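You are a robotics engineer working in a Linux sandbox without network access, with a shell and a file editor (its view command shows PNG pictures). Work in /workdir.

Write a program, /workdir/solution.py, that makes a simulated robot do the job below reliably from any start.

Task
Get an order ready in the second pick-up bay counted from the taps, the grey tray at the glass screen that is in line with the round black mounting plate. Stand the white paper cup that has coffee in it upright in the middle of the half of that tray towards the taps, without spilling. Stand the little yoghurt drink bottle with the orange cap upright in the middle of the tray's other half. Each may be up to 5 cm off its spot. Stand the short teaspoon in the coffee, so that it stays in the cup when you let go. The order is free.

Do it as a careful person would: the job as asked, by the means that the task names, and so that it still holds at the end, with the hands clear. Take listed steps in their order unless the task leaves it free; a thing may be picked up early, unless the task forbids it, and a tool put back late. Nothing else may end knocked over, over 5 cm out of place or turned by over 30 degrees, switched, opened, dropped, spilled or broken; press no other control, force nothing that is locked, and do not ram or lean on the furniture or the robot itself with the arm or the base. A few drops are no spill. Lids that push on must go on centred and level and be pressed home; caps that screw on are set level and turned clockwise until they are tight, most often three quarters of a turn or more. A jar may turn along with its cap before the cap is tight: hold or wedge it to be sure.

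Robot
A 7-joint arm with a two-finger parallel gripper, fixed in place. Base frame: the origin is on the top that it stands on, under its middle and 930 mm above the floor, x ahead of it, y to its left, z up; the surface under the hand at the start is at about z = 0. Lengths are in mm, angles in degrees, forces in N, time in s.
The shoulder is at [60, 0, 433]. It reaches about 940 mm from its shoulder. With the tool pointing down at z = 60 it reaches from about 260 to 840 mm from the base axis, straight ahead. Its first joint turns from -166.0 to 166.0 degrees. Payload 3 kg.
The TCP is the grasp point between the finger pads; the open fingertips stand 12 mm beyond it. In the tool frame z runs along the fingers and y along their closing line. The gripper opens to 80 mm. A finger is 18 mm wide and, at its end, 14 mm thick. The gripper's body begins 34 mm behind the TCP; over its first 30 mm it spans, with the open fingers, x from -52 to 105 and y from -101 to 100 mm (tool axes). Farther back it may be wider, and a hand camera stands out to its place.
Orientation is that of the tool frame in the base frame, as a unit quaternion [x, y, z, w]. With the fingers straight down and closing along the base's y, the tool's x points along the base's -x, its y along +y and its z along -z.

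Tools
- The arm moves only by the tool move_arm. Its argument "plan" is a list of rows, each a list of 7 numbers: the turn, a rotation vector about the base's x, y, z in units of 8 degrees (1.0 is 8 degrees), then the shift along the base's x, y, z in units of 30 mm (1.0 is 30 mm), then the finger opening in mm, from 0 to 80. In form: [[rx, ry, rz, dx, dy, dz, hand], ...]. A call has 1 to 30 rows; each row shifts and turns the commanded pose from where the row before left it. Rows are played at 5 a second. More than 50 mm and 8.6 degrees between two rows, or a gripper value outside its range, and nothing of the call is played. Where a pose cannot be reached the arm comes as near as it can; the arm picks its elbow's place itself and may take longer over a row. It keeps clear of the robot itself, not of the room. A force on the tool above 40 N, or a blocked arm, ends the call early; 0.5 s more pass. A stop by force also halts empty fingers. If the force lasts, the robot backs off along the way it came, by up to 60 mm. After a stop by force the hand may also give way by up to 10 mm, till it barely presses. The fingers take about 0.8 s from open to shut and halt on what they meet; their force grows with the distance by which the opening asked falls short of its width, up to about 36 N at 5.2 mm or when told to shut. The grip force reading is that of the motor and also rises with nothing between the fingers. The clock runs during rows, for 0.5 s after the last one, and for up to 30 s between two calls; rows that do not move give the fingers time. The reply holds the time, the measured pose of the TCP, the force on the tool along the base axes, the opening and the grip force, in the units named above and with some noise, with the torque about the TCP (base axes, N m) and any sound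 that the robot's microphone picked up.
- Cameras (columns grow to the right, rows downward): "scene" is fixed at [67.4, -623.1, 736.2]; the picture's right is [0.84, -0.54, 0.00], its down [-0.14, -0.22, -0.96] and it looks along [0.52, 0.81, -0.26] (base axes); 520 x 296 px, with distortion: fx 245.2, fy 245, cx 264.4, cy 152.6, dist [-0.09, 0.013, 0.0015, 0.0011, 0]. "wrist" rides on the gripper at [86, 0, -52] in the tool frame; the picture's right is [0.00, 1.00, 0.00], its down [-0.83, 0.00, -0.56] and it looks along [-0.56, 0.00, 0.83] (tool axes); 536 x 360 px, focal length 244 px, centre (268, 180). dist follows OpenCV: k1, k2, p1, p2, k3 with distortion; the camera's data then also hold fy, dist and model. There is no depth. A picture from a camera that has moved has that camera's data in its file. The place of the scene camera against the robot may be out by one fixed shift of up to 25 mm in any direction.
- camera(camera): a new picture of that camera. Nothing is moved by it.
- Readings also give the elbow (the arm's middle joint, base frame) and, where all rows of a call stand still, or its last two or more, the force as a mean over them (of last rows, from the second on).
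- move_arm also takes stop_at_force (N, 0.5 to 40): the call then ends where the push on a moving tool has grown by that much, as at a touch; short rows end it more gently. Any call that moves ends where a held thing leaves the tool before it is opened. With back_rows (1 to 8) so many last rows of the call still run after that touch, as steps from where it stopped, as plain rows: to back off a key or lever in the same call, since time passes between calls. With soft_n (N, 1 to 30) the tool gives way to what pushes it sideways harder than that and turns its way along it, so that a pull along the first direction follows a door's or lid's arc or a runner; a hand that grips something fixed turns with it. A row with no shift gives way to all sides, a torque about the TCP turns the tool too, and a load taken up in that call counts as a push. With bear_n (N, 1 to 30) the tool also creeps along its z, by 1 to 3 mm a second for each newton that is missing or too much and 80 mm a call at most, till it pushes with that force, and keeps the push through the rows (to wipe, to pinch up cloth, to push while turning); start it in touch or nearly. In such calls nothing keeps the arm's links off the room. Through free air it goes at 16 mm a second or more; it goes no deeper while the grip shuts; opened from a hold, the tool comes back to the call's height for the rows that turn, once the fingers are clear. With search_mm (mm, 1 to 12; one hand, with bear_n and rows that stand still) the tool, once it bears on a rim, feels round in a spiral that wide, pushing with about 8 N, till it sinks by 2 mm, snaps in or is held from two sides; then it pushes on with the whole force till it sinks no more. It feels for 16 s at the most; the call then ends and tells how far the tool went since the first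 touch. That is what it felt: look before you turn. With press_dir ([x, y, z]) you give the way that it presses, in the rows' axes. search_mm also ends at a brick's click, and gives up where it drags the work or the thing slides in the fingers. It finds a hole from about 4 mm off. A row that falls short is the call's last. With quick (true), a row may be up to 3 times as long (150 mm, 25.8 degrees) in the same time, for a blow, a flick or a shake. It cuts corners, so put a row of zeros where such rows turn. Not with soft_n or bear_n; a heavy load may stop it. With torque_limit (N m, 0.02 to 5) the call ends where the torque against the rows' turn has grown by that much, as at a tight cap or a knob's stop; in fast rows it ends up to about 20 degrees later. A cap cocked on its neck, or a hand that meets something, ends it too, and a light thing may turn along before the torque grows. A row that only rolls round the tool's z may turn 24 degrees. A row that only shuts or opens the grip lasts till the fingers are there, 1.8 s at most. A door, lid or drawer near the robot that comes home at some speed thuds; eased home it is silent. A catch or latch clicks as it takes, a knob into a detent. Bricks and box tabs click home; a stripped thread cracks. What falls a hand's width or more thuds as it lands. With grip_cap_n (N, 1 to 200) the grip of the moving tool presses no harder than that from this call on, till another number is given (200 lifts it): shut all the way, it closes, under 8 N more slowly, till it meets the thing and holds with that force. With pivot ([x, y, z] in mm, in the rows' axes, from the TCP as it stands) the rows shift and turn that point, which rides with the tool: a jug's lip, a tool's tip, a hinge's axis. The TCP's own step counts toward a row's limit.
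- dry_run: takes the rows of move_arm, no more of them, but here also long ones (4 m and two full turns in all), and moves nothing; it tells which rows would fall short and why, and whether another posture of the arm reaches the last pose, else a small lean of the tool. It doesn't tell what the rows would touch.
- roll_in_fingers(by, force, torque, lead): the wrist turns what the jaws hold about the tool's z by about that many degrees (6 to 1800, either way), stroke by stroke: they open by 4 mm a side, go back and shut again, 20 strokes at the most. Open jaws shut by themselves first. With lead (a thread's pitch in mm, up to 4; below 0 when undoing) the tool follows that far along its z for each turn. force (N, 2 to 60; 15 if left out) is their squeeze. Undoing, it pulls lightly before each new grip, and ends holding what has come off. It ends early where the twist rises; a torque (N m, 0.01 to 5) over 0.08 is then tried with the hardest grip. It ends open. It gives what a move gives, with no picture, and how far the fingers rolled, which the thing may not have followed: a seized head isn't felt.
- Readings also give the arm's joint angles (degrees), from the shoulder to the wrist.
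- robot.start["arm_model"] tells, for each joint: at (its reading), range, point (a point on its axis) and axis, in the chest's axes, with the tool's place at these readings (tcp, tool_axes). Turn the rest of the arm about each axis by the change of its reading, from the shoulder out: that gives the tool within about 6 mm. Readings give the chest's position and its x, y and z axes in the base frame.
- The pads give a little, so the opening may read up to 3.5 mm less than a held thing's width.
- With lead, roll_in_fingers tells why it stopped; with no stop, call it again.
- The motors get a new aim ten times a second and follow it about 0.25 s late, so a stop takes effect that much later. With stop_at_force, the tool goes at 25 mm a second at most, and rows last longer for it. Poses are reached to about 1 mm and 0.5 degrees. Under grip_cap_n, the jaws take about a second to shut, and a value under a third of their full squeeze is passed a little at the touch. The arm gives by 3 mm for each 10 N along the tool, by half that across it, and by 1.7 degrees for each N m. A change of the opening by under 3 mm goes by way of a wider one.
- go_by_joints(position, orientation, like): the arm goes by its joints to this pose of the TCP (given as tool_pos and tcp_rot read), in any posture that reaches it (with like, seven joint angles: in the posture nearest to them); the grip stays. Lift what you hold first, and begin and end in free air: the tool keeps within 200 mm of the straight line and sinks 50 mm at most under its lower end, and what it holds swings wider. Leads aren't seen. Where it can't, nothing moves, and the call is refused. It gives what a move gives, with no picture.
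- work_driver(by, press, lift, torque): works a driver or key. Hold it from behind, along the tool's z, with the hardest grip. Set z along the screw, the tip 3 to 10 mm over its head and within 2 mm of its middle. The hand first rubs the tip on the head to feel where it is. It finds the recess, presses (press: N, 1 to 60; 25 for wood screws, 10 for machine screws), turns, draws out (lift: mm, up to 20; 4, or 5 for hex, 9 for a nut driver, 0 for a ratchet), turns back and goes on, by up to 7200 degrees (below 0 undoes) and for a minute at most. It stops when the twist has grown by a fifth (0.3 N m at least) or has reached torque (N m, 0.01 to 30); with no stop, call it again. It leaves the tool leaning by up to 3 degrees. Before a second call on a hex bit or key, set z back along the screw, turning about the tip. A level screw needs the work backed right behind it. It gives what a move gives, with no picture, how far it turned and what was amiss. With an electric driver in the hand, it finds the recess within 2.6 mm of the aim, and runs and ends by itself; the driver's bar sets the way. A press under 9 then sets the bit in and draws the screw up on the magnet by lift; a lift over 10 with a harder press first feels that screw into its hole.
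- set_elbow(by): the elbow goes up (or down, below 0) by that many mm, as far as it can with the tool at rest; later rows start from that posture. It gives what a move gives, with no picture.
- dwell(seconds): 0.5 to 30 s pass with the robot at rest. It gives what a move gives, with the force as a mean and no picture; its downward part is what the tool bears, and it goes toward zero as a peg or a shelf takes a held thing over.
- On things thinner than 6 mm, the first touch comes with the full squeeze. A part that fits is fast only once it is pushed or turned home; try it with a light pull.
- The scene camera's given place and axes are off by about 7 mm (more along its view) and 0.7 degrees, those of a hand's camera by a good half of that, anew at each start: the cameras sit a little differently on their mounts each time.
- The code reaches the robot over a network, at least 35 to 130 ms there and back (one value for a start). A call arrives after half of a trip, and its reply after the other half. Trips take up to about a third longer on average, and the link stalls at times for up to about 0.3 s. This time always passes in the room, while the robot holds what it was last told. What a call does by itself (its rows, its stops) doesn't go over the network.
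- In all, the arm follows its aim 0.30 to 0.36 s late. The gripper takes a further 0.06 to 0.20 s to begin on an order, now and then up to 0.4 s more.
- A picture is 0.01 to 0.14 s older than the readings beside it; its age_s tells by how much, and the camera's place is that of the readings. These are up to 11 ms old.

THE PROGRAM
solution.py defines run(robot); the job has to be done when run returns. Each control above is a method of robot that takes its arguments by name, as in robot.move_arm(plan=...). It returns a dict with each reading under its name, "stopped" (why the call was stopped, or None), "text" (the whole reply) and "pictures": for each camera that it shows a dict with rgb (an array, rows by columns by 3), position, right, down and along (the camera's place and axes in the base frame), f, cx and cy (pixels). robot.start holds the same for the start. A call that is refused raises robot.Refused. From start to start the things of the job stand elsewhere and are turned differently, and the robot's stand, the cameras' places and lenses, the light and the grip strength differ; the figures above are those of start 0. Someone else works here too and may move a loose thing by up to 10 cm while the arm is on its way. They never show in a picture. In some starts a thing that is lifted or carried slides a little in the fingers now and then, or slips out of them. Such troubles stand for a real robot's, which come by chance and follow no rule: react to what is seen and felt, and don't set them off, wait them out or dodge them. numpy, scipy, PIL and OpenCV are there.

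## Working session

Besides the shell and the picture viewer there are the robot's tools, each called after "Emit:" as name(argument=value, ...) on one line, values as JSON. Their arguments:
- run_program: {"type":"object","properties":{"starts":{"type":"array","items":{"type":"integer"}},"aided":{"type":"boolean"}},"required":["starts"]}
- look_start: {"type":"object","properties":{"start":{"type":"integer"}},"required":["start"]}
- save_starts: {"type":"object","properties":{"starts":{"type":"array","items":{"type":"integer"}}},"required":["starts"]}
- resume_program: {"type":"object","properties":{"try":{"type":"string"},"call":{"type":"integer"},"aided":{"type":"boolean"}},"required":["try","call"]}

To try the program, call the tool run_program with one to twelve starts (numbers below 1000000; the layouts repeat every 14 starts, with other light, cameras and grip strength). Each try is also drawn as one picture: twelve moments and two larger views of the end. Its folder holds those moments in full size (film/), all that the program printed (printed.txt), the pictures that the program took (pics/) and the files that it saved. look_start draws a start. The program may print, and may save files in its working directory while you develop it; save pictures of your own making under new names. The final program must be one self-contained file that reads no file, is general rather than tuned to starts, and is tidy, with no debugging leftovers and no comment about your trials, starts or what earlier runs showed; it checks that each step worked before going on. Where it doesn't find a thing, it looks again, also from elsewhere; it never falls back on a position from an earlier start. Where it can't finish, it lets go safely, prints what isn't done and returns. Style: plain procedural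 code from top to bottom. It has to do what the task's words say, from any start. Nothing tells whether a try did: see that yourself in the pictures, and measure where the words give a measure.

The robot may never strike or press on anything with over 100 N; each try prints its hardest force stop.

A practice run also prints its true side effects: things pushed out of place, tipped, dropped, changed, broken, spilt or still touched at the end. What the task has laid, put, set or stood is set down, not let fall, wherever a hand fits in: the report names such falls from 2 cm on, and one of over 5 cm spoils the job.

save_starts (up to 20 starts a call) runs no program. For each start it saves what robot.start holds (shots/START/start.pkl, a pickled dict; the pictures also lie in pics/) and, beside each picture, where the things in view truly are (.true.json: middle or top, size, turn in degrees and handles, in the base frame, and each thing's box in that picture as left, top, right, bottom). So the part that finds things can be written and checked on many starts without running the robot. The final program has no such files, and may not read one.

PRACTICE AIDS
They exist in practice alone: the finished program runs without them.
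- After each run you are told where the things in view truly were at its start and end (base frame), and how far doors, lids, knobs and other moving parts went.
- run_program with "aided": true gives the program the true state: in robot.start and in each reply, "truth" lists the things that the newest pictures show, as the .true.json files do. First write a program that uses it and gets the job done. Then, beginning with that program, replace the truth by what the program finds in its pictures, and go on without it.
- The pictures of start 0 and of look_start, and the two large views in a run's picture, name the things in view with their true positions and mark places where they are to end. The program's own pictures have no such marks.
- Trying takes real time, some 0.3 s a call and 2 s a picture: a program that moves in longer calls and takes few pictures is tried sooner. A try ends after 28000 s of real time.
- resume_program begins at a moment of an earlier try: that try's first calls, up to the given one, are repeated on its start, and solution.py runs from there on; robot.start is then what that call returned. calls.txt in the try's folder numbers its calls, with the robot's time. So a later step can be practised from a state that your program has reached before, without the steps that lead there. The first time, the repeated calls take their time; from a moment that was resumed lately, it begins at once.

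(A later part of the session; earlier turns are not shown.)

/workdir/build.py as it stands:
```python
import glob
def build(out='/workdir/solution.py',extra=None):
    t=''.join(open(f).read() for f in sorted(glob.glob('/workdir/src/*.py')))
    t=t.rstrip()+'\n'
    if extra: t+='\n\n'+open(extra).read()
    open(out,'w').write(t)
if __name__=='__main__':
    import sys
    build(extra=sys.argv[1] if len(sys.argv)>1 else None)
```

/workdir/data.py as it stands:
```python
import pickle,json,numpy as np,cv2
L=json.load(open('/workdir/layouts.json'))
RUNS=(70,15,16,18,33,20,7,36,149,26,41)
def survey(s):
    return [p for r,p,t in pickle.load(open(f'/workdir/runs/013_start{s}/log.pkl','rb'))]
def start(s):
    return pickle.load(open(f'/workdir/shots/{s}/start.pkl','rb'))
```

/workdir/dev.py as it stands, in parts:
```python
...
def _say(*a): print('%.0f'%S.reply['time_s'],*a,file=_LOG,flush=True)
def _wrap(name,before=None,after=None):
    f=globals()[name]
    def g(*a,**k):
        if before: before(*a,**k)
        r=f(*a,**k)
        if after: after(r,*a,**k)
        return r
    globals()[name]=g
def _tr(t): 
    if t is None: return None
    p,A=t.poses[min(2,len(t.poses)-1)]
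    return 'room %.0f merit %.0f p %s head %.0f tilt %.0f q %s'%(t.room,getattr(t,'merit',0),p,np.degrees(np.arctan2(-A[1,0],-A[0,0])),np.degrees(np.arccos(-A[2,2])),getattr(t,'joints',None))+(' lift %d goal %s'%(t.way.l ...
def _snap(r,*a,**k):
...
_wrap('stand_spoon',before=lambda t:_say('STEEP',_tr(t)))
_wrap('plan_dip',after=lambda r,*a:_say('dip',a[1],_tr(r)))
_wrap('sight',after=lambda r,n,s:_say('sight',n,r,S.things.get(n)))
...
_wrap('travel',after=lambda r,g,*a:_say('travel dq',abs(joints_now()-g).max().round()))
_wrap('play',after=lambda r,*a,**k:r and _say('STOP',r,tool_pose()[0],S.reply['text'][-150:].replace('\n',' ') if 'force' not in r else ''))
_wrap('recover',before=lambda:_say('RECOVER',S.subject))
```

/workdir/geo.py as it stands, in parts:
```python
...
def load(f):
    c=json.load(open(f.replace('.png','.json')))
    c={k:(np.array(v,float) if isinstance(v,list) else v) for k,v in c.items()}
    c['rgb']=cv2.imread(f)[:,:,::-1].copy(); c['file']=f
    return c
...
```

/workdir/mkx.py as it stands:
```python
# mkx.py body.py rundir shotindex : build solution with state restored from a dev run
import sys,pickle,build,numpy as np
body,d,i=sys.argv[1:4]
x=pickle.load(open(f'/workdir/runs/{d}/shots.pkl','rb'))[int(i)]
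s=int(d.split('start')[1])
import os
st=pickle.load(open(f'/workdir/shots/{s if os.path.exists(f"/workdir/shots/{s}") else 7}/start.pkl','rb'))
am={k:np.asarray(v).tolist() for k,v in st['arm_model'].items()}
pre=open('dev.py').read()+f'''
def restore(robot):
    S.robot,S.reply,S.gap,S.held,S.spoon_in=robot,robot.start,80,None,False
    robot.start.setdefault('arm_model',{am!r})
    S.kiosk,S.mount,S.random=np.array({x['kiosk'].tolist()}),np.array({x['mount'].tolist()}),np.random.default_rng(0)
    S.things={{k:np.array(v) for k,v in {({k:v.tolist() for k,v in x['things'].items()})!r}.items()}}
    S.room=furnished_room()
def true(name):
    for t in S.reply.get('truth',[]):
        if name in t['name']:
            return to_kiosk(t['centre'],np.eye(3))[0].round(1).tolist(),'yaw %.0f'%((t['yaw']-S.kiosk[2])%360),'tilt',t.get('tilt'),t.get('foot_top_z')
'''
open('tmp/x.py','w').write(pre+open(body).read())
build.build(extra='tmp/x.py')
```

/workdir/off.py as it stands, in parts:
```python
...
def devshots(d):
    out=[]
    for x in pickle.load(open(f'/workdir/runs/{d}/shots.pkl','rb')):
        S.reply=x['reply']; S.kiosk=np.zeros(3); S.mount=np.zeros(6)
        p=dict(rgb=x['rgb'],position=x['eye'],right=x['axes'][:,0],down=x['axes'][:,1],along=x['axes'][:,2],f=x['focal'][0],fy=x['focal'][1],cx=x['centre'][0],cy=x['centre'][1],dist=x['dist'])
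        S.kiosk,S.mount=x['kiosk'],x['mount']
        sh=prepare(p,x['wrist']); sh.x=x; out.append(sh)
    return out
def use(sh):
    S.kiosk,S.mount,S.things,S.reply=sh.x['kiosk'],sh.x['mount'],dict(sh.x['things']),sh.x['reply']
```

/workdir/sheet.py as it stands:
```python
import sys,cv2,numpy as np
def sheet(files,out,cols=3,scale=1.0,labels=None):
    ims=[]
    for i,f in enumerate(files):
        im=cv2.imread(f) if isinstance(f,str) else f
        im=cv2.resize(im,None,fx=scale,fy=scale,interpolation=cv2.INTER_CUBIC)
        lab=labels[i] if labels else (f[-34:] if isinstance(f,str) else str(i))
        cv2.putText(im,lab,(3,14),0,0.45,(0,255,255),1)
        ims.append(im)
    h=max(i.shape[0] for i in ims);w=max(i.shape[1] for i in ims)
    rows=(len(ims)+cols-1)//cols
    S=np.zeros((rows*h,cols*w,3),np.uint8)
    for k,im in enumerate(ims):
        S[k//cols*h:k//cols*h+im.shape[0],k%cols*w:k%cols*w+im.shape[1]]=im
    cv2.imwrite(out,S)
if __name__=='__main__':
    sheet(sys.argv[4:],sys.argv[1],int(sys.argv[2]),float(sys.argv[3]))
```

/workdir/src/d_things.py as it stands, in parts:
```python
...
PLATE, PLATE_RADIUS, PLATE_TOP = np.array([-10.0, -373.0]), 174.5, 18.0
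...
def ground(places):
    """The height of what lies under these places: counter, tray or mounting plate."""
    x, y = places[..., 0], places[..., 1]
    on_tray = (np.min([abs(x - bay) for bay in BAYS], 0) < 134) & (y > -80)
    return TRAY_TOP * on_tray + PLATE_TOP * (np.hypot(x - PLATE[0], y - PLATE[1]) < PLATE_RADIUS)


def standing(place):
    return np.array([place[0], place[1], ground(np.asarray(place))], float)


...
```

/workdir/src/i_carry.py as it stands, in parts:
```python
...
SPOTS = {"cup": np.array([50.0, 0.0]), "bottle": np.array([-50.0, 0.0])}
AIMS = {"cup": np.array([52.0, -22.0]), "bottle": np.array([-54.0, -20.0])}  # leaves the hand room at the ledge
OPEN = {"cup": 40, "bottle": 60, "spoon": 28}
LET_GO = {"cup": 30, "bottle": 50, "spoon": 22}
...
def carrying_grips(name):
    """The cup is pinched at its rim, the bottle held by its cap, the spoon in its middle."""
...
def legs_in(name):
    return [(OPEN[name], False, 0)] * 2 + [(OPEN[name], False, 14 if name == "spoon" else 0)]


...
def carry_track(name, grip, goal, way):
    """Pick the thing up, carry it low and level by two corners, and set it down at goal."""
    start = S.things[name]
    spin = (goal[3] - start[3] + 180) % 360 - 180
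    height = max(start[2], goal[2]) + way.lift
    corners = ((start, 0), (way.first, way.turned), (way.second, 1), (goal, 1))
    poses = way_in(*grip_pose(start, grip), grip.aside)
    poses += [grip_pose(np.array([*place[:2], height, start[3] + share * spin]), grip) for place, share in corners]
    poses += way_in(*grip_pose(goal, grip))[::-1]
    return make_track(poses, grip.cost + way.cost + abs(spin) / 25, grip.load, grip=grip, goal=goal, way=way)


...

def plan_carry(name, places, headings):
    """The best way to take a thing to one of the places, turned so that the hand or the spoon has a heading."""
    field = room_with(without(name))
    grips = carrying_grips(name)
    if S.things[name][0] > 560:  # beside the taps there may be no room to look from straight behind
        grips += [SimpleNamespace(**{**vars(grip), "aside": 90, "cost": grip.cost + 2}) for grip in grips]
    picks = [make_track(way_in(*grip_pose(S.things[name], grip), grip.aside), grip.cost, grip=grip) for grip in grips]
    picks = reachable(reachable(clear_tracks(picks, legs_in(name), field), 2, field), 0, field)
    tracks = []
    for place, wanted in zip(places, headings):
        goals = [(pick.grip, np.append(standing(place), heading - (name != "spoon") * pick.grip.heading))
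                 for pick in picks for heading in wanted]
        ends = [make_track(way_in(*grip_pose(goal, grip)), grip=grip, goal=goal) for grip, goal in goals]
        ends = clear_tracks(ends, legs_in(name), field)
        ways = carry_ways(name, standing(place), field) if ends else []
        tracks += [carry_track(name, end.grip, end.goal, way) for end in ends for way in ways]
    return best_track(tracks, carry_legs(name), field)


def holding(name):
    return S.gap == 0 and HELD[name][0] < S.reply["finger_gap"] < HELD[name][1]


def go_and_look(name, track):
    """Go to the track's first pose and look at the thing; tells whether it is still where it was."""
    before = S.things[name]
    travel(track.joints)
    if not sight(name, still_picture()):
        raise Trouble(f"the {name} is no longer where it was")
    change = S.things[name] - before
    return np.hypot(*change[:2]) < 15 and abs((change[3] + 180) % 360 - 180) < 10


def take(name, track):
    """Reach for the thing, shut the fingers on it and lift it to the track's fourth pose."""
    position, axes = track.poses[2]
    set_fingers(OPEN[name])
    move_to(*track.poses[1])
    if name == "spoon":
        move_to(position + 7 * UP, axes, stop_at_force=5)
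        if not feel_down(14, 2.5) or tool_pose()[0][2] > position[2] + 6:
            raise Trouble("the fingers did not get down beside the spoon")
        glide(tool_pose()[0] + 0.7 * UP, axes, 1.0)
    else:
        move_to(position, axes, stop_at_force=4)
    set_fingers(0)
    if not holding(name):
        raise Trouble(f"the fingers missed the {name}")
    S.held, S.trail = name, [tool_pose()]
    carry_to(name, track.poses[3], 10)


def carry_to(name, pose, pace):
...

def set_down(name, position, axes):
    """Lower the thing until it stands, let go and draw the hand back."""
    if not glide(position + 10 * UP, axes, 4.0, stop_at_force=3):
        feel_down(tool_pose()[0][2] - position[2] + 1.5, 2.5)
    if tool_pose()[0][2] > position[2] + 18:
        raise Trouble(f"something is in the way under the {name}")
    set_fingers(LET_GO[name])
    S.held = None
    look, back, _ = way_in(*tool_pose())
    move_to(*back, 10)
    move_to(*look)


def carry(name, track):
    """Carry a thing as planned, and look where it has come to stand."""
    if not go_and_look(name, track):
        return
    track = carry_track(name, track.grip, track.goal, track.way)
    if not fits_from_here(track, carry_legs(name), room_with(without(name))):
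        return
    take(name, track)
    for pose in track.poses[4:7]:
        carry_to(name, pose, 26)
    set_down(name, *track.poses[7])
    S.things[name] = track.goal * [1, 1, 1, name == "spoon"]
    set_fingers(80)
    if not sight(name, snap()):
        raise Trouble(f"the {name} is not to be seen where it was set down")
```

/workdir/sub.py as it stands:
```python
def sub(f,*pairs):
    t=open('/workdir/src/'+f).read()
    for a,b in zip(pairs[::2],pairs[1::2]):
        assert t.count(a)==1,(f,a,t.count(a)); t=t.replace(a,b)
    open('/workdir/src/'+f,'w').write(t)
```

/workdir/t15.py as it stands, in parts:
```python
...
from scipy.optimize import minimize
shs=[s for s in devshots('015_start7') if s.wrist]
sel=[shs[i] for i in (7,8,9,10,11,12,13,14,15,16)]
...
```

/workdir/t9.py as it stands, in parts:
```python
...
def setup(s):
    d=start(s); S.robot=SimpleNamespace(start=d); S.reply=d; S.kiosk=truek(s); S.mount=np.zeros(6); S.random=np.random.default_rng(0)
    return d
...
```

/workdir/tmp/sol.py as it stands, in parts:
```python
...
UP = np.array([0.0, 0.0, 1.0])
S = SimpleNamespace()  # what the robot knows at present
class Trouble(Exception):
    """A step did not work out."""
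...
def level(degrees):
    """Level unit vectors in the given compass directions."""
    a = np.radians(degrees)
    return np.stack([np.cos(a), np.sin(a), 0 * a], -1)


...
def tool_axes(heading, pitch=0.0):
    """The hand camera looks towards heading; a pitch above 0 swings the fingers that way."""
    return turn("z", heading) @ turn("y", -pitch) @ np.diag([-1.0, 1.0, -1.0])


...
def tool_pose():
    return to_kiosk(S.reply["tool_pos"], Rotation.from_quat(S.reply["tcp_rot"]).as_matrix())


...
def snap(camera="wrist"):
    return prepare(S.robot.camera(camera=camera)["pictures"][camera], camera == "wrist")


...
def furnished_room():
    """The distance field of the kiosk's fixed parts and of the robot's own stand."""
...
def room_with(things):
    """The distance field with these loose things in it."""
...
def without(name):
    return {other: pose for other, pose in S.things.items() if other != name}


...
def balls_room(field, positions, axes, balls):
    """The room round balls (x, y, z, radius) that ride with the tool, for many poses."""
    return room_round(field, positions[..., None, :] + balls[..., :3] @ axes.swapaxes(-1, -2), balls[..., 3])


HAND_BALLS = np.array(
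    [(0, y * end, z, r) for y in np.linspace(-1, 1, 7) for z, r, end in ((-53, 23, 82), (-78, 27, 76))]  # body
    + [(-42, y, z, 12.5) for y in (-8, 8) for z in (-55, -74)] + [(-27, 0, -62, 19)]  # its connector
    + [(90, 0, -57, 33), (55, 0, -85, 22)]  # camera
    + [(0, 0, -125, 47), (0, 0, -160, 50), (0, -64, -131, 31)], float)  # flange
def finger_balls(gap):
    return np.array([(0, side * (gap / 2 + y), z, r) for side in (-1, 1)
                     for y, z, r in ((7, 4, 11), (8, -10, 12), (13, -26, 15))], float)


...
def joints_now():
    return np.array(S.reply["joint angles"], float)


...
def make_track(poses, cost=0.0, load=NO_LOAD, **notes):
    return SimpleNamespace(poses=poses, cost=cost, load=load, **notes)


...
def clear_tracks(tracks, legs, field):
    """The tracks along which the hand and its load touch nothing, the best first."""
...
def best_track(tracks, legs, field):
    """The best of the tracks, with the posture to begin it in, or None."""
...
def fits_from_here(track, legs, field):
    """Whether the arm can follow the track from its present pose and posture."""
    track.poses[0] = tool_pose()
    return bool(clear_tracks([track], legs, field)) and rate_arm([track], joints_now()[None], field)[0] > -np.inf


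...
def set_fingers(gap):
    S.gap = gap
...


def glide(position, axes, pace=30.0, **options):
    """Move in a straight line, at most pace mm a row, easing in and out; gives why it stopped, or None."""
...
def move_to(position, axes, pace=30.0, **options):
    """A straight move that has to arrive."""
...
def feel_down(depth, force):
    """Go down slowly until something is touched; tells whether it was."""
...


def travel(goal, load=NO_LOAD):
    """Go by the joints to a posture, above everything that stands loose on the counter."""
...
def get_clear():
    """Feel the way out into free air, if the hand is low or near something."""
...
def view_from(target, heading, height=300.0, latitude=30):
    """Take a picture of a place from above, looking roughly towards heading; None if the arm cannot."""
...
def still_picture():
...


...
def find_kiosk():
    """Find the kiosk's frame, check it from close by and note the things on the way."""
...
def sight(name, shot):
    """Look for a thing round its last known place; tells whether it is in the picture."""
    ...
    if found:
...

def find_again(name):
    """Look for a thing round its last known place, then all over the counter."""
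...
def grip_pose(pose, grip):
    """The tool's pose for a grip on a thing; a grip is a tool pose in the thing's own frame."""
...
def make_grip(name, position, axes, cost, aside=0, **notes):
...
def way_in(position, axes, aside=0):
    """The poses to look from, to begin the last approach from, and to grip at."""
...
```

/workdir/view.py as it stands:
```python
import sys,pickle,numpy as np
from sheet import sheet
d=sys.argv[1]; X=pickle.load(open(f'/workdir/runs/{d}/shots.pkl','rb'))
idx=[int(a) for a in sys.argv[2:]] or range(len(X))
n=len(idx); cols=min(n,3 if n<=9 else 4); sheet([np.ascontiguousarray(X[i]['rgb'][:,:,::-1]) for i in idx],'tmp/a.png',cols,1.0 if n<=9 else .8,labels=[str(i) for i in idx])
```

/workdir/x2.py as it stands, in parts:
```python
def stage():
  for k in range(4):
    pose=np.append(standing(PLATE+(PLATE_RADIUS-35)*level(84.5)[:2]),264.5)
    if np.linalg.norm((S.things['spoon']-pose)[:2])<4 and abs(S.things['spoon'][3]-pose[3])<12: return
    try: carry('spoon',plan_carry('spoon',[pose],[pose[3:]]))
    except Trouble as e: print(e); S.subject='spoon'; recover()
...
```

```bash
cd /workdir && grep -v "travel dq" runs/017_start7/dev.txt | cut -c1-130 | head -40; cat > t17.py <<'E'
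from off import *
import t9
shs=devshots('015_start7'); use(shs[8]); S.robot=SimpleNamespace(start=start(7)); S.random=np.random.default_rng(0); S.room=furnished_room()
field=room_with(without('spoon'))
for phi in (40,62,84.5,107,129):
  pose=np.append(standing(PLATE+(PLATE_RADIUS-35)*level(phi)[:2]),phi+180)
  for lean in (35,40,45,50):
    grip = make_grip("spoon", (-55, 0, 6), tool_axes(180, -lean), 0, lean=lean)
    P=way_in(*grip_pose(pose,grip))
    print(phi,lean,[ (balls_room(field,*p,HAND_BALLS).round(),balls_room(field,p[0]+14*UP,p[1],finger_balls(28)).round()) for p in P].__repr__().replace('np.float64',''),balls_room(field,P[2][0]+25*UP,P[2][1],grip.load))
E
python3 t17.py
```

```text
164 CARRY spoon room 17 merit 47 p [ -60. -295.   30.] head 90 tilt 0 q [ 88.   9.   9. 153.  -4.  19.  55.] lift 15 goal [   3. -
166 snap 0
166 sight spoon True [ -59. -297.   18.  271.]
176 STOP stopped in row 9: the force on the tool changed by as much as was asked; the commanded pose now lies on the row's line, a
176 feel True [-59.9, -292.4, 28.6]
178 shut 0.0 30.9 [ -60. -293.   29.]
178 RECOVER spoon
192 snap 1
192 sight spoon True [ -93. -370.   18.  273.]
192 CARRY spoon room 17 merit 44 p [ -93. -365.   32.] head 93 tilt 15 q [ 84.  12.  18. 145.  15.  33.  40.] lift 15 goal [   3. 
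196 snap 2
196 sight spoon True [ -94. -372.   18.  272.]
207 STOP stopped in row 9: the force on the tool changed by as much as was asked; the commanded pose now lies on the row's line, a
207 feel True [-94.7, -368.1, 30.5]
210 shut 4.7 40.0 [ -94. -367.   30.]
212   at [ -95. -368.   47.] 4.7 [-0.3, -1.4, -0.1]
214 STOP stopped in row 8: the held thing left the tool; the commanded pose is now the measured one [ -44. -295.   48.] t axes: [[
214 RECOVER spoon
228 snap 3
228 sight spoon True [ -59. -313.   18.  269.]
228 CARRY spoon room 17 merit 46 p [ -59. -308.   30.] head 89 tilt 0 q [ 85.   8.  13. 154.  -5.  18.  58.] lift 15 goal [   3. -
232 snap 4
232 sight spoon True [ -61. -312.   18.  269.]
244 STOP stopped in row 9: the force on the tool changed by as much as was asked; the commanded pose now lies on the row's line, a
244 feel True [-60.2, -306.3, 28.4]
247 shut 5.1 40.1 [ -60. -306.   29.]
249   at [ -61. -307.   46.] 5.1 [-0.4, 0.9, 0.6]
251   at [ -27. -270.   45.] 4.9 [0.0, -0.4, 0.3]
253   at [   4. -267.   44.] 4.9 [0.1, 0.1, 0.8]
255   at [   4. -230.   47.] 4.9 [0.9, 0.4, 0.4]
258 STOP stopped in row 8: the force on the tool changed by as much as was asked; the commanded pose now lies on the row's line, a
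258 feel True [2.5, -228.9, 31.6]
266 snap 5
266 sight spoon True [   1. -231.   18.  265.]
266 CARRY spoon room 17 merit 48 p [   1. -226.   30.] head 85 tilt 0 q [ 69.   9.  15. 152.  -7.  19.  50.] lift 15 goal [   3. -
269 snap 6
269 sight spoon True [   1. -231.   18.  264.]
278 STOP stopped in row 8: the force on the tool changed by as much as was asked; the commanded pose now lies on the row's line, a
278 feel True [1.9, -225.2, 28.5]
281 shut 5.5 40.0 [   2. -225.   30.]
40 35 [((34.0), (65.0)), ((-3.0), (58.0)), ((7.0), (14.0))] 27.0
40 40 [((25.0), (57.0)), ((-13.0), (55.0)), ((-2.0), (14.0))] 23.0
40 45 [((13.0), (49.0)), ((-15.0), (55.0)), ((-10.0), (14.0))] 27.0
40 50 [((5.0), (46.0)), ((-17.0), (50.0)), ((-14.0), (13.0))] 23.0
62 35 [((70.0), (91.0)), ((14.0), (57.0)), ((32.0), (14.0))] 23.0
62 40 [((58.0), (84.0)), ((5.0), (56.0)), ((28.0), (14.0))] 23.0
62 45 [((42.0), (76.0)), ((-3.0), (57.0)), ((20.0), (14.0))] 23.0
62 50 [((26.0), (67.0)), ((-6.0), (53.0)), ((16.0), (12.0))] 27.0
84.5 35 [((46.0), (72.0)), ((2.0), (59.0)), ((1.0), (13.0))] 27.0
84.5 40 [((32.0), (61.0)), ((-3.0), (56.0)), ((-12.0), (13.0))] 23.0
84.5 45 [((19.0), (54.0)), ((-17.0), (52.0)), ((-26.0), (13.0))] 27.0
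84.5 50 [((-1.0), (44.0)), ((-29.0), (48.0)), ((-36.0), (13.0))] 23.0
107 35 [((58.0), (95.0)), ((26.0), (57.0)), ((31.0), (13.0))] 27.0
107 40 [((44.0), (85.0)), ((19.0), (56.0)), ((21.0), (13.0))] 23.0
107 45 [((27.0), (73.0)), ((8.0), (57.0)), ((11.0), (13.0))] 27.0
107 50 [((7.0), (63.0)), ((-6.0), (53.0)), ((3.0), (13.0))] 23.0
129 35 [((57.0), (104.0)), ((30.0), (57.0)), ((24.0), (13.0))] 27.0
129 40 [((53.0), (103.0)), ((29.0), (55.0)), ((20.0), (13.0))] 23.0
129 45 [((50.0), (103.0)), ((27.0), (57.0)), ((15.0), (13.0))] 27.0
129 50 [((42.0), (101.0)), ((27.0), (53.0)), ((16.0), (13.0))] 23.0
```

```bash
cd /workdir && sed -i 's/level(84.5)\[:2\]),264.5)/level(129.5)[:2]),309.5)/; s/<4 and abs/<7 and abs/' x2.py && python3 mkx.py x2.py 015_start7 8
```

```text
(no output)
```

Emit:
resume_program(try="015_start7", call=84, aided=true)

```text
start 7: the program ran to its end; ended at 691 s after 326 calls; force stops 0; side effects: none; picture: runs/018_start7/film.png
truly, at the start (base frame, mm): large paper cup middle [788.0, 40.0, 55.0], turned -125.0 degrees; second pick-up bay top [259.0, 582.0, 4.0], turned 135.0 degrees; yoghurt drink middle [531.0, 146.0, 52.0], turned 165.0 degrees; teaspoon middle [222.0, 402.0, 7.0], turned -122.0 degrees; clear plastic cup middle [297.0, 181.0, 85.0], turned -135.0 degrees; clear plastic cup middle [297.0, 181.0, 77.0], turned -67.0 degrees; clear plastic cup middle [297.0, 181.0, 69.0], turned 0.0 degrees; clear plastic cup middle [297.0, 181.0, 61.0], turned 68.0 degrees
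truly, at the end (base frame, mm): 
the fingers missed the spoon
-- 45 -55 6 [-105. -266.   18.  304.] None
True [-103. -269.   18.  305.]
shut 22.7 8.0 [-0.8, -0.2, 0.1]
   25 None 7.9 ([-105.6, -268.2, 48.0], 'yaw 304', 'tilt', 20, [34.0, 63.0])
   70 None 7.9 ([-106.3, -268.9, 90.0], 'yaw 304', 'tilt', 20, [75.0, 105.0])
   130 None 7.9 None
-- 45 -55 6 [ -95. -271.   18.  311.] None
True [ -92. -274.   18.  312.]
shut 25.3 7.9 [0.3, -0.1, -0.7]
   25 None 7.9 ([-92.1, -271.8, 47.0], 'yaw 310', 'tilt', 12, [36.0, 59.0])
   70 None 7.9 ([-94.3, -271.0, 92.0], 'yaw 310', 'tilt', 12, [80.0, 103.0])
   130 None 7.9 None
-- 45 -55 6 [ -96. -270.   18.  311.] None
True [ -95. -271.   18.  311.]
shut 23.7 8.0 [-0.4, 0.2, -0.8]
   25 None 8.0 ([-95.7, -269.6, 47.0], 'yaw 312', 'tilt', 10, [36.0, 58.0])
   70 None 8.0 ([-95.7, -271.0, 91.0], 'yaw 312', 'tilt', 10, [80.0, 102.0])
   130 None 8.0 None
-- 50 -55 5 [ -98. -269.   18.  312.] None
True [ -97. -270.   18.  312.]
shut 22.3 8.4 [0.4, 0.0, -0.9]
   25 None 8.0 ([-96.4, -268.9, 49.0], 'yaw 312', 'tilt', 3, [39.0, 59.0])
   70 None 8.0 ([-97.1, -269.6, 92.0], 'yaw 312', 'tilt', 4, [82.0, 102.0])
   130 None 8.0 ([-97.1, -272.5, 152.0], 'yaw 312', 'tilt', 3, [143.0, 161.0])
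-- 50 -55 5 [ -99. -271.   18.  313.] None
True [-100. -270.   18.  313.]
shut 23.0 8.5 [-0.7, 0.0, -0.5]
   25 None 8.5 ([-98.5, -271.0, 47.0], 'yaw 313', 'tilt', 4, [37.0, 56.0])
   70 None 8.5 ([-97.8, -273.2, 91.0], 'yaw 313', 'tilt', 3, [81.0, 100.0])
   130 None 8.5 ([-97.8, -268.9, 153.0], 'yaw 313', 'tilt', 3, [144.0, 163.0])
-- 40 -55 5 [-102. -270.   18.  313.] None
True [-103. -269.   18.  313.]
shut 23.5 8.3 [0.0, -0.2, 0.0]
   25 None 8.3 ([-99.2, -270.3, 47.0], 'yaw 314', 'tilt', 3, [37.0, 57.0])
   70 None 8.3 ([-99.9, -271.0, 91.0], 'yaw 314', 'tilt', 3, [82.0, 99.0])
   130 None 8.4 None
-- 45 -52 4 [-102. -270.   18.  314.] None
True [-102. -270.   18.  314.]
shut 21.6 8.3 [0.9, -0.3, 0.9]
   25 stopped in row 7: the held thing left th 0.1 ([-107.7, -270.3, 21.0], 'yaw 312', 'tilt', 13, [8.0, 34.0])
-- 45 -58 4 [ -97. -268.   18.  311.] None
True [ -97. -269.   18.  311.]
shut 23.1 7.8 [-0.3, 1.4, 0.5]
   25 None 7.8 ([-95.7, -269.6, 48.0], 'yaw 310', 'tilt', 13, [36.0, 60.0])
   70 stopped in row 9: the held thing left th 0.0 ([-102.0, -261.8, 21.0], 'yaw 309', 'tilt', 18, [7.0, 35.0])
```

```bash
cd /workdir && python3 - <<'E'
import pickle
X=pickle.load(open('/workdir/runs/018_start7/shots.pkl','rb'))
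print([(i,round(x['reply']['tool_pos'][2]),x['reply']['finger_gap']) for i,x in enumerate(X)])
E
python3 view.py 018_start7 4 5 6 7 9 16 30 37 44
```

```text
[(0, 190, 80.1), (1, 264, 79.8), (2, 188, 79.8), (3, 187, 79.5), (4, 152, 79.5), (5, 56, 27.6), (6, 23, 8.0), (7, 49, 7.9), (8, 91, 7.9), (9, 154, 7.9), (10, 152, 79.8), (11, 190, 79.8), (12, 193, 79.9), (13, 152, 79.9), (14, 56, 27.6), (15, 25, 7.9), (16, 50, 7.9), (17, 94, 7.9), (18, 156, 7.9), (19, 152, 79.9), (20, 190, 79.9), (21, 191, 80.0), (22, 190, 80.0), (23, 189, 80.0), (24, 152, 80.0), (25, 56, 28.6), (26, 24, 8.0), (27, 49, 8.0), (28, 92, 8.0), (29, 155, 8.0), (30, 152, 80.1), (31, 143, 80.1), (32, 52, 28.4), (33, 22, 8.4), (34, 49, 8.0), (35, 92, 8.0), (36, 152, 8.0), (37, 145, 80.1), (38, 144, 80.1), (39, 52, 27.7), (40, 23, 8.5), (41, 48, 8.5), (42, 92, 8.5), (43, 154, 8.5), (44, 144, 79.7), (45, 158, 79.7), (46, 58, 27.7), (47, 24, 8.3), (48, 49, 8.3), (49, 93, 8.3), (50, 154, 8.4), (51, 158, 79.9), (52, 150, 79.9), (53, 53, 27.5), (54, 22, 8.3), (55, 45, 0.1), (56, 150, 79.9), (57, 190, 79.9), (58, 192, 80.0), (59, 150, 80.0), (60, 53, 28.1), (61, 23, 7.8), (62, 48, 7.8), (63, 87, 0.0), (64, 150, 79.6)]
```

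View /workdir/tmp/a.png

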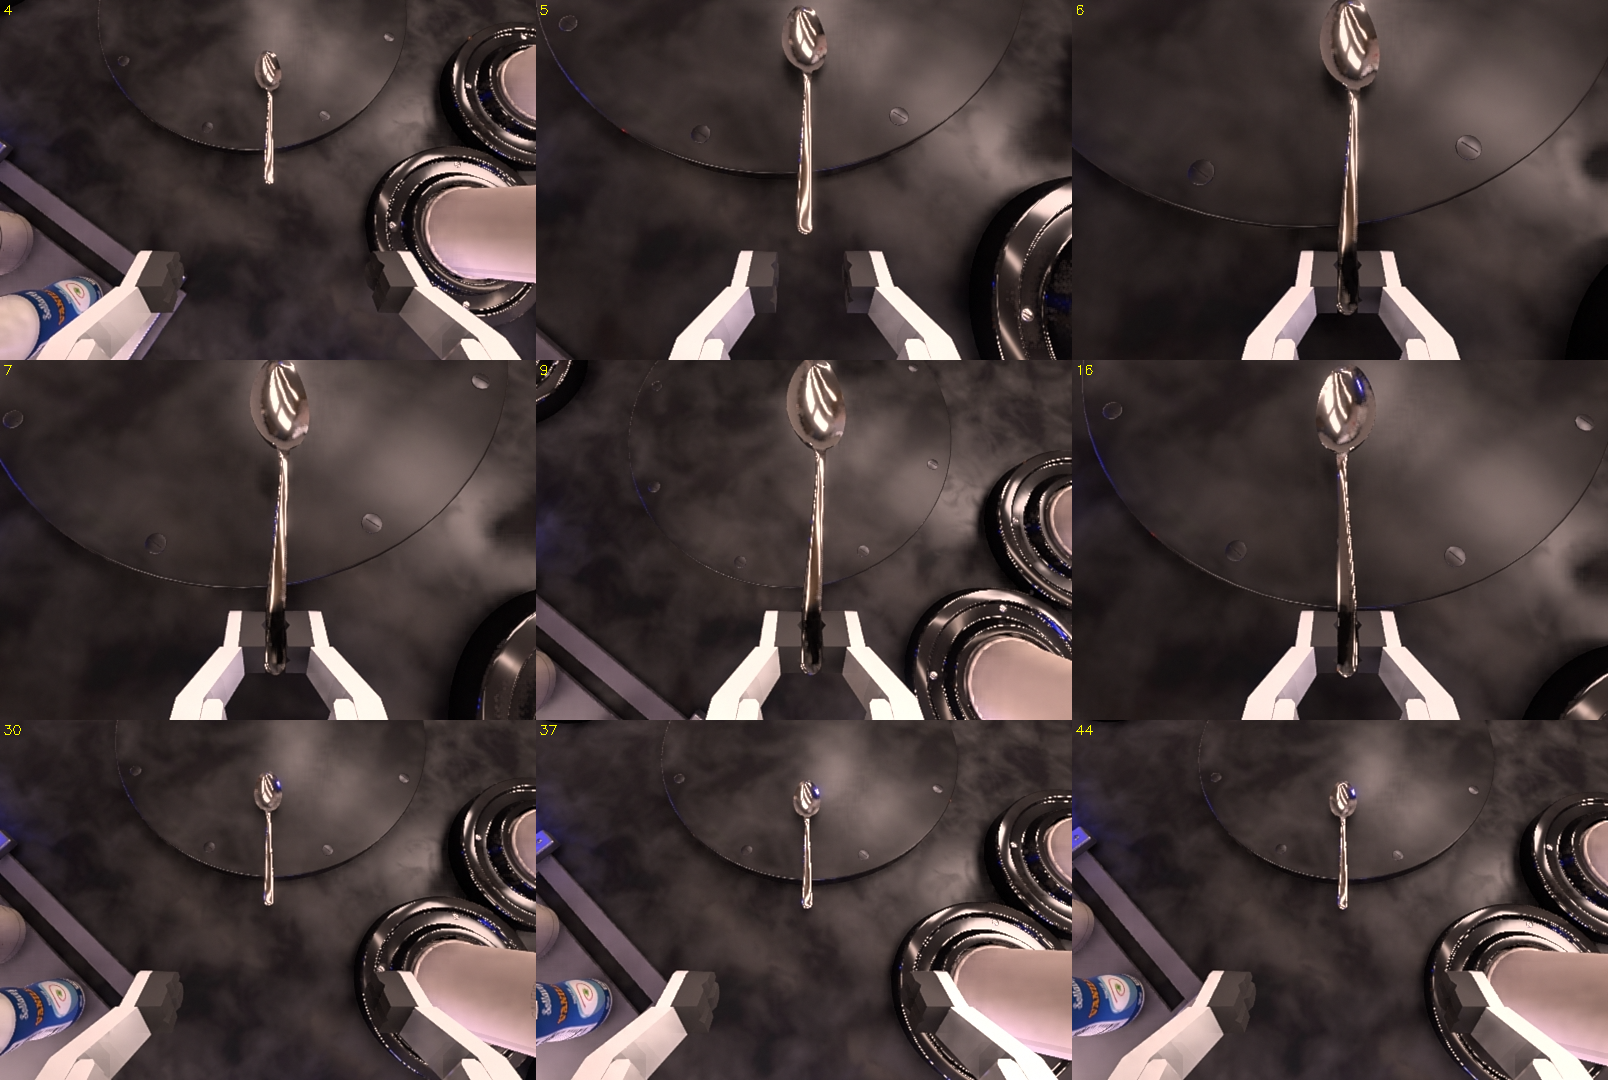

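```bash
cd /workdir && cat > src/j_spoon.py <<'E'

# ---------------------------------------------------------------- the spoon
#
# The spoon is first laid with its handle over the rim of the mounting plate. There the fingers get a deep
# grip on the handle's end with the hand leaning far over, so that the spoon hangs nearly upright once the
# hand leans the other way.

STEEP_LEGS = legs_in("spoon") + [(10, False, 14), (10, True, 0)]
DIP_LEGS = [(10, False, 0), (10, False, 25), (LET_GO["spoon"], False, 25), (LET_GO["spoon"], False, 0)]
PINCH, BOWL_TIP = np.array([-55.0, 0.0, 0.0]), np.array([70.0, 0.0, 11.0])  # as it lies over the rim


def overhangs(pose):
    """Whether the spoon lies on the plate with enough of its handle over the rim."""
    on_plate = ground(pose[:3] + np.arange(-70, 70)[:, None] * level(pose[3])) == PLATE_TOP
    return 29 < on_plate.argmax() < 58 and on_plate[-1]


def steep_tracks(pose, cost=0.0):
    tracks = []
    for lean, price in ((50, 0), (45, 1), (40, 3), (35, 6)):
        grip = make_grip("spoon", PINCH + 5 * UP, tool_axes(180, -lean), price, lean=lean)
        look, near, (position, axes) = way_in(*grip_pose(pose, grip))
        tracks.append(make_track([look, near, (position, axes), (position + 25 * UP, axes), (position + 125 * UP, axes)],
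                                 cost + grip.cost, grip.load, grip=grip, pose=pose))
    return tracks


def plan_dip(grip):
    """The best way to lower the spoon into the cup, its handle leaning a little towards the glass."""
    pinch, tip = (np.array([PINCH, BOWL_TIP]) - grip.position) @ grip.axes
    slant = np.degrees(np.arctan2(*(tip - pinch)[::-2]))
    load = np.c_[np.linspace(pinch, tip, 11)[[0, 2, 4, 6, 8, 9]], [8, 8, 8, 8, 14, 14]]
    tracks = []
    for heading in (90, 80, 100, 65, 115):
        for pitch in range(15, 56, 4):
            lean = 90 - slant - pitch
            for offset in (12, 4):
                axes = tool_axes(heading, pitch)
                position = S.things["cup"][:3] - np.clip(lean, -offset, offset) * level(heading) + 7 * UP - axes @ tip
                look, back, _ = way_in(position, axes)
                if -8 < lean < 24:
                    tracks.append(make_track([(position + 135 * UP, axes), (position, axes), back, look],
                                             abs(lean - 13) / 2 + abs(heading - 90) / 10 + (12 - offset) / 8, load))
    return best_track(tracks, DIP_LEGS, room_with(without("spoon")))


def plan_steep():
    tracks = steep_tracks(S.things["spoon"])
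    field = room_with(without("spoon"))
    while track := best_track(tracks, STEEP_LEGS, field):
        if plan_dip(track.grip):
            return track
        tracks = [other for other in tracks if other.grip is not track.grip]
    return None


def plan_overhang():
    """A way to lay the spoon over the plate's rim, where the leaning hand gets at it with the tray filled."""
    start, tracks = S.things["spoon"], []
    field = room_with({name: S.things[name] if on_its_spot(name) else np.append(standing(aim), 0)
                       for name, aim in AIMS.items()})
    for outward in range(-15, 180, 8):
        pose = np.append(standing(PLATE + (PLATE_RADIUS - 30) * level(outward)[:2]), outward + 180)
        change = abs((pose[3] - start[3] + 180) % 360 - 180)
        tracks.append(steep_tracks(pose, np.hypot(*(pose - start)[:2]) / 60 + change / 40)[1])
    tracks = [track for track in clear_tracks(tracks, STEEP_LEGS, field) if track.room > 10]
    for track in tracks:
        if best_track([track], STEEP_LEGS, field) and (carrying := plan_carry("spoon", [track.pose], [track.pose[3:]])):
            return carrying
    return None


def dip_spoon(dip):
    """Lower the spoon into the cup until it stands on the bottom."""
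    travel(dip.joints, dip.load)
    move_to(*dip.poses[0])
    snap()
    if not holding("spoon"):
        raise Trouble("the spoon slipped out of the fingers")
    position, axes = dip.poses[1]
    if not glide(position + 12 * UP, axes, 5.0, stop_at_force=2.5):
        feel_down(16, 2)
    snap()
    if not holding("spoon") or tool_pose()[0][2] > position[2] + 22:
        glide(*dip.poses[0], 10)
        raise Trouble("the spoon did not go down into the cup")


def stand_spoon(track):
    """Pick the spoon up as planned and stand it in the coffee."""
    if not go_and_look("spoon", track):
        return
    grip = track.grip
    track = next(other for other in steep_tracks(S.things["spoon"]) if other.grip.lean == grip.lean)
    if not fits_from_here(track, STEEP_LEGS, room_with(without("spoon"))) or not take("spoon", track, feel=False):
        return
    carry_to("spoon", track.poses[4], 20)
    snap()
    posture, dip = joints_now(), plan_dip(grip)
    if dip is None:
        raise Trouble("there is no way to the cup with the spoon")
    try:
        dip_spoon(dip)
    except Trouble:
        if holding("spoon"):
            travel(posture, dip.load)
        raise
    let_go("spoon")
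    del S.things["spoon"]
    snap()
    S.spoon_in = True

E
cat > src/k_main.py <<'E'

# ---------------------------------------------------------------- the job

def on_its_spot(name):
    return name in S.things and np.linalg.norm(S.things[name][:2] - SPOTS[name]) < 38


def left_to_do():
    return [name for name in ("bottle", "cup") if not on_its_spot(name)] + ([] if S.spoon_in else ["spoon"])


def plan_serving(name, moved=()):
    return plan_carry(name, [AIMS[name]], [range(60, 121, 10)], moved)


def plan_aside(name):
    """A way to stand the cup or the bottle in the open, from where it can be gripped anew."""
    places = np.array([(x, y) for x in (220, 290, 360, -220, -290) for y in (-50, -128)] + [(450, -128), (540, -128)])
    away = np.linalg.norm(places - S.things[name][:2], axis=1)
    crowded = [np.linalg.norm(places - pose[:2], axis=1) < 150 for pose in without(name).values()]
    places = places[np.argsort(away + 500 * np.any([away < 70] + crowded, 0))[:5]]
    return plan_carry(name, places, [range(0, 360, 40)] * len(places))


def next_step():
    """Do the one thing that brings the order on best."""
    to_do = left_to_do()
    for S.subject in to_do:
        if S.subject not in S.things and not find_again(S.subject):
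            raise Trouble(f"the {S.subject} was not found")
    waiting = [name for name in to_do if name != "spoon"]
    S.subject = "spoon"
    if "spoon" in to_do:
        ready = overhangs(S.things["spoon"])
        if ready and not waiting and (track := plan_steep()):
            return stand_spoon(track)
        if not (ready and waiting) and (track := plan_overhang()):
            return carry("spoon", track)
    plans = []
    for name in waiting:
        if track := plan_serving(name):
            later = [plan_serving(other, {name: track.goal}) for other in waiting if other != name]
            merit = track.merit + sum(other.merit if other else -200 for other in later)
            plans.append((merit + 5 * (name == "bottle"), name, track))
    if plans:
        _, S.subject, track = max(plans, key=lambda plan: plan[0])
        return carry(S.subject, track)
    stuck = S.things[to_do[0]][:2]
    for S.subject in sorted(AIMS, key=lambda name: np.linalg.norm(S.things[name][:2] - stuck)):
        if track := plan_aside(S.subject):
            return carry(S.subject, track)
    raise Trouble("the hand does not get at what is left")


def inspect():
    """Look at the tray from above, and forget what is not as it should be."""
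    shot = view_from((0, -20), 90, 280)
    for name in AIMS:
        if not (shot and sight(name, shot)):
            find_again(name)


def withdraw():
    """Put back what is held and draw the hand clear."""
    if S.held and holding(S.held):
        for pose in S.trail[:0:-1]:
            glide(*pose, 20)
        if holding(S.held):
            set_down(S.held, *S.trail[0])
    if S.held:
        S.things[S.held], S.held = np.append(standing(tool_pose()[0]), 0), None
    if tool_pose()[0][2] < 150:
        if S.reply["finger_gap"] > 1:
            set_fingers(min(max(S.gap, S.reply["finger_gap"] + 16), 80))
        for pose in way_in(*tool_pose())[1::-1]:
            glide(*pose, 10, stop_at_force=10)
    get_clear()


def run(robot):
    S.robot, S.reply, S.gap = robot, robot.start, 80
    S.kiosk, S.mount, S.random = np.zeros(3), np.zeros(6), np.random.default_rng(0)
    S.things, S.held, S.spoon_in, S.failed_from = {}, None, False, []
    try:
        find_kiosk()
    except (Trouble, robot.Refused) as trouble:
        print(f"Nothing is done: {trouble}.")
        return
    troubled = False
    for _ in range(30):
        try:
            if troubled:
                withdraw()
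                find_again(S.subject)
            troubled = False
            if left_to_do():
                next_step()
            if not left_to_do():
                inspect()
            if not left_to_do():
                print("The order is ready.")
                return
        except (Trouble, robot.Refused) as trouble:
            print(f"Trouble: {trouble}.")
            troubled = True
            S.failed_from.append(S.looked_from)
            if len(S.failed_from) > 12:
                break
    try:
        withdraw()
    except (Trouble, robot.Refused) as trouble:
        print(f"Trouble: {trouble}.")
    print("Not done:", ", ".join(left_to_do()))
E
python3 - <<'E'
from sub import sub
sub('k_main.py','S.things, S.held, S.spoon_in, S.failed_from = {}, None, False, []','S.things, S.subject, S.held, S.spoon_in = {}, "cup", None, False\n    S.looked_from, S.failed_from = np.zeros(3), []')
sub('i_carry.py',
'def plan_carry(name, places, headings):','def plan_carry(name, places, headings, moved=()):',
'''    field = room_with(without(name))
    grips = carrying_grips(name)''','''    field = room_with(dict(without(name), **dict(moved)))
    grips = carrying_grips(name)''',
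'''    return make_track(poses, grip.cost + way.cost + abs(spin) / 25, grip.load, grip=grip, goal=goal, way=way)''',
'''    failures = sum(np.linalg.norm(poses[0][0] - place) < 40 for place in S.failed_from)
    return make_track(poses, grip.cost + way.cost + abs(spin) / 25 + 8 * failures, grip.load,
                      grip=grip, goal=goal, way=way)''',
'''    before = S.things[name]
    travel(track.joints)
    if not sight(name, still_picture()):
        raise Trouble(f"the {name} is no longer where it was")
    change = S.things[name] - before
    return np.hypot(*change[:2]) < 15 and abs((change[3] + 180) % 360 - 180) < 10
''','''    before, S.looked_from = S.things[name], track.poses[0][0]
    travel(track.joints)
    if not sight(name, still_picture()):
        raise Trouble(f"the {name} is no longer where it was")
    return unmoved(name, before, 15)
''',
'''def go_and_look(''','''def unmoved(name, before, leeway):
    change = S.things[name] - before
    return np.hypot(*change[:2]) < leeway and abs((change[3] + 180) % 360 - 180) < 10


def go_and_look(''',
'''def take(name, track):
    """Reach for the thing, shut the fingers on it and lift it to the track's fourth pose."""
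    position, axes = track.poses[2]
    set_fingers(OPEN[name])
    move_to(*track.poses[1])
    if name == "spoon":
        move_to(position + 7 * UP, axes, stop_at_force=5)
        if not feel_down(14, 2.5) or tool_pose()[0][2] > position[2] + 6:
            raise Trouble("the fingers did not get down beside the spoon")
        glide(tool_pose()[0] + 0.7 * UP, axes, 1.0)
''','''def take(name, track, feel):
    """Reach for the thing, grip it and lift it to the track's fourth pose; False if it has moved meanwhile."""
    before, (position, axes) = S.things[name], track.poses[2]
    set_fingers(OPEN[name])
    move_to(*track.poses[1])
    if not (sight(name, snap()) and unmoved(name, before, 7)):
        move_to(*track.poses[0])
        if not sight(name, snap()):
            raise Trouble(f"the {name} is no longer where it was")
        if not unmoved(name, before, 5):
            return False
        move_to(*track.poses[1])
    if feel:
        move_to(position + 7 * UP, axes, stop_at_force=5)
        if not feel_down(14, 2.5) or tool_pose()[0][2] > position[2] + 6:
            raise Trouble(f"the fingers did not get down beside the {name}")
        glide(tool_pose()[0] + 0.7 * UP, axes, 1.0)
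''',
'''    carry_to(name, track.poses[3], 10)
''','''    carry_to(name, track.poses[3], 10)
    return True
''',
'''    set_fingers(LET_GO[name])
    S.held = None
    look, back, _ = way_in(*tool_pose())
    move_to(*back, 10)
    move_to(*look)
''','''    let_go(name)
''',
'''def set_down(name''','''def let_go(name):
    set_fingers(LET_GO[name])
    S.held = None
    look, back, _ = way_in(*tool_pose())
    move_to(*back, 10)
    move_to(*look)
    set_fingers(80)


def set_down(name''',
'''    take(name, track)
    for pose''','''    if not take(name, track, feel=name == "spoon"):
        return
    for pose''',
'''    S.things[name] = track.goal * [1, 1, 1, name == "spoon"]
    set_fingers(80)
''','''    S.things[name] = track.goal * [1, 1, 1, name == "spoon"]
''')
t=open('dev.py').read().replace("_wrap('recover',before=lambda:_say('RECOVER',S.subject))","_wrap('withdraw',before=lambda:_say('WITHDRAW',S.subject))").replace("_say('dip',a[1],_tr(r))","_say('dip',a[0].lean,_tr(r))").replace("np.arccos(-A[2,2])","np.arccos(min(-A[2,2],1))").replace("_say('STOP',r,","_say('STOP',r[:62],")
open('dev.py','w').write(t)
E
cat t9.py t10.py
```

```text
from off import *
def setup(s):
    d=start(s); S.robot=SimpleNamespace(start=d); S.reply=d; S.kiosk=truek(s); S.mount=np.zeros(6); S.random=np.random.default_rng(0)
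    return d
if __name__=='__main__':
  ims=[]
  for s in (0,69,31,94):
    sh=startshots(s)[1]; d=setup(s); t=time.time(); S.room=furnished_room(); print(time.time()-t)
    q=joints_now(); p,R,_,_=forward(q); print(p,tool_pose()[0],arm_room(S.room,q),balls_room(S.room,p,R,np.vstack([HAND_BALLS,finger_balls(80)])))
    im=cv2.resize((255*(bgr(sh)/255)**.7).astype(np.uint8),None,fx=1.8,fy=1.8,interpolation=cv2.INTER_CUBIC)
    def box(lo,hi,c=(0,255,0)):
        for k in range(3):
            for a in(0,1):
                for b in(0,1):
                    P=np.zeros((20,3)); P[:,k]=np.linspace(lo[k],hi[k],20); P[:,(k+1)%3]=(lo,hi)[a][(k+1)%3]; P[:,(k+2)%3]=(lo,hi)[b][(k+2)%3]
                    u=project(sh,P); u=u[(abs(u)<2000).all(1)]
                    if len(u): cv2.polylines(im,[(u*1.8).astype(np.int32)],False,c)
    for lo,hi in(((635,-530,280),(680,-240,530)),((625,-468,400),(695,-388,635)),((742,-556,338),(818,-218,415)),((895,-900,0),(896,84,600))): box(lo,hi)
    rec=[]; o=sol.room_round; sol.room_round=lambda f,c,r:rec.append((c,r)) or 0
    arm_room(S.room,q); balls_room(S.room,p,R,np.vstack([HAND_BALLS,finger_balls(80)])); sol.room_round=o
    e=camera_pose(sh)[0]
    for k,(c,r) in enumerate(rec):
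        for ci,ri in zip(c,r):
            ri=ri-10*(k==0); v=unit(ci-e); a=unit(np.cross(v,UP)); b=np.cross(v,a); u=project(sh,ci+ri*(ring(1,0)[:,:1]*a+ring(1,0)[:,1:2]*b))
            if (abs(u)<2000).all(): cv2.polylines(im,[(u*1.8).astype(np.int32)],True,(0,0,255) if k==0 else (0,255,255))
    ims.append(im)
  sheet(ims,'tmp/a.png',2,1)
from off import *
from t9 import setup
for k in map(int,sys.argv[1:]):
    d=setup(k); S.room=furnished_room(); l=L[str(k%14)]; S.gap=80
    S.things={n:np.append(standing(l[n]),l['spoon_yaw'] if n=='spoon' else 0) for n in('cup','bottle','spoon')}
    for n in('bottle','cup'):
        t=time.time(); tr=plan_carry(n,[AIMS[n]],[range(60,121,10)])
        if tr is None: print(k,n,'NONE'); continue
        z=tr.grip.axes[:,2]
        print(k,n,'h',tr.grip.heading,'tilt %.0f'%np.degrees(np.arccos(-z[2])),'side',np.sign(np.cross(tr.grip.position,level(tr.grip.heading))[2].round()),'h2',tr.goal[3]+tr.grip.heading,'way',tr.way.first.round(),tr.way.lift,tr.way.turned,'room %.0f arm %.0f'%(tr.room,tr.merit-tr.room+tr.cost),tr.joints.round(),'%.1fs'%(time.time()-t))
        S.things[n]=np.append(standing(AIMS[n]),0)
    t=time.time(); b=spoon_gets_boxed_in(); tr=plan_steep(); 
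    if tr: dp=plan_dip(tr.grip,tr.grip.lean+SAG); print(k,'  steep',b,tr.grip.lean,tr.room,'%.0f'%tr.merit,'dip',dp.poses[1][0],dp.room,'%.0f'%dp.merit,dp.joints.round(),'%.1fs'%(time.time()-t))
    else: tr=plan_spoon_aside(); print(k,'  aside',b,tr and (tr.goal,tr.room,tr.merit.round()),'%.1fs'%(time.time()-t))
```

```bash
cd /workdir && cat > t10.py <<'E'
from off import *
from t9 import setup
def fake_carry(n,tr):
    LOG.append('%s->%s(%d/%d)'%(n[0],tr.goal[:2].round().astype(int),tr.room,tr.merit)); S.things[n]=tr.goal*[1,1,1,n=='spoon']
def fake_stand(tr):
    dp=plan_dip(tr.grip); LOG.append('DIP lean %d (%d/%d) (%d/%d)'%(tr.grip.lean,tr.room,tr.merit,dp.room,dp.merit)); S.spoon_in=True
sol.carry=fake_carry; sol.stand_spoon=fake_stand
def sim(k,change=None):
    global LOG
    LOG=[]; d=setup(k); S.room=furnished_room(); l=L[str(k%14)]; S.gap=80; S.failed_from=[]; S.spoon_in=False
    S.things={n:np.append(standing(l[n]),l['spoon_yaw'] if n=='spoon' else 0) for n in('cup','bottle','spoon')}
    if change: change()
    t=time.time()
    try:
        for i in range(9):
            if left_to_do(): next_step()
    except Trouble as e: LOG.append('FAIL '+str(e))
    print(k,' '.join(LOG),'LEFT' if left_to_do() else '','%.0fs'%(time.time()-t),flush=True)
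if __name__=='__main__':
    for k in map(int,sys.argv[1:]): sim(k)
E
(OMP_NUM_THREADS=1 python3 t10.py 0 1 2 3 4 5 6 > tmp/o1 2>&1 & sleep 2; OMP_NUM_THREADS=1 python3 t10.py 7 8 9 10 11 12 13 > tmp/o2 2>&1; wait); cat tmp/o1 tmp/o2
```

```text
0 s->[-101 -261](17/42) b->[-54 -20](18/40) c->[ 52 -22](14/34) DIP lean 40 (18/44) (15/42)  9s
1 s->[-101 -261](17/45) b->[-54 -20](6/24) c->[ 52 -22](10/24) DIP lean 40 (18/44) (16/43)  4s
2 s->[-101 -261](17/44) c->[ 52 -22](14/32) c->[-220  -50](18/45) b->[-54 -20](9/13) c->[ 52 -22](18/43) DIP lean 40 (18/44) (18/42)  13s
3 s->[-101 -261](17/43) b->[-54 -20](13/35) c->[ 52 -22](18/43) DIP lean 40 (18/44) (16/42)  12s
4 s->[-101 -261](17/42) b->[-54 -20](6/27) c->[ 52 -22](12/34) DIP lean 40 (18/44) (16/42)  5s
5 s->[  85 -264](17/41) b->[-54 -20](6/22) c->[ 52 -22](14/25) DIP lean 40 (18/45) (15/42)  11s
6 s->[-101 -261](17/45) b->[-54 -20](18/38) c->[ 52 -22](15/35) DIP lean 40 (18/44) (16/42)  7s
7 s->[  85 -264](17/39) b->[-54 -20](4/9) c->[ 52 -22](10/5) DIP lean 40 (18/45) (18/28)  9s
8 s->[-101 -261](17/43) b->[-54 -20](17/36) c->[ 52 -22](14/32) DIP lean 40 (18/44) (16/42)  9s
9 s->[  85 -264](14/41) b->[-54 -20](18/36) c->[ 52 -22](14/33) DIP lean 40 (18/45) (16/42)  8s
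10 s->[  85 -264](17/37) b->[-54 -20](6/26) c->[ 52 -22](8/21) DIP lean 40 (18/45) (16/37)  16s
11 s->[  85 -264](17/44) b->[-54 -20](17/39) c->[ 52 -22](14/31) DIP lean 40 (18/45) (16/43)  10s
12 s->[  85 -264](11/26) b->[-54 -20](17/40) c->[ 52 -22](14/34) DIP lean 40 (18/45) (15/42)  9s
13 s->[  85 -264](17/37) b->[-54 -20](6/12) c->[ 52 -22](14/32) DIP lean 40 (18/44) (15/42)  12s
```

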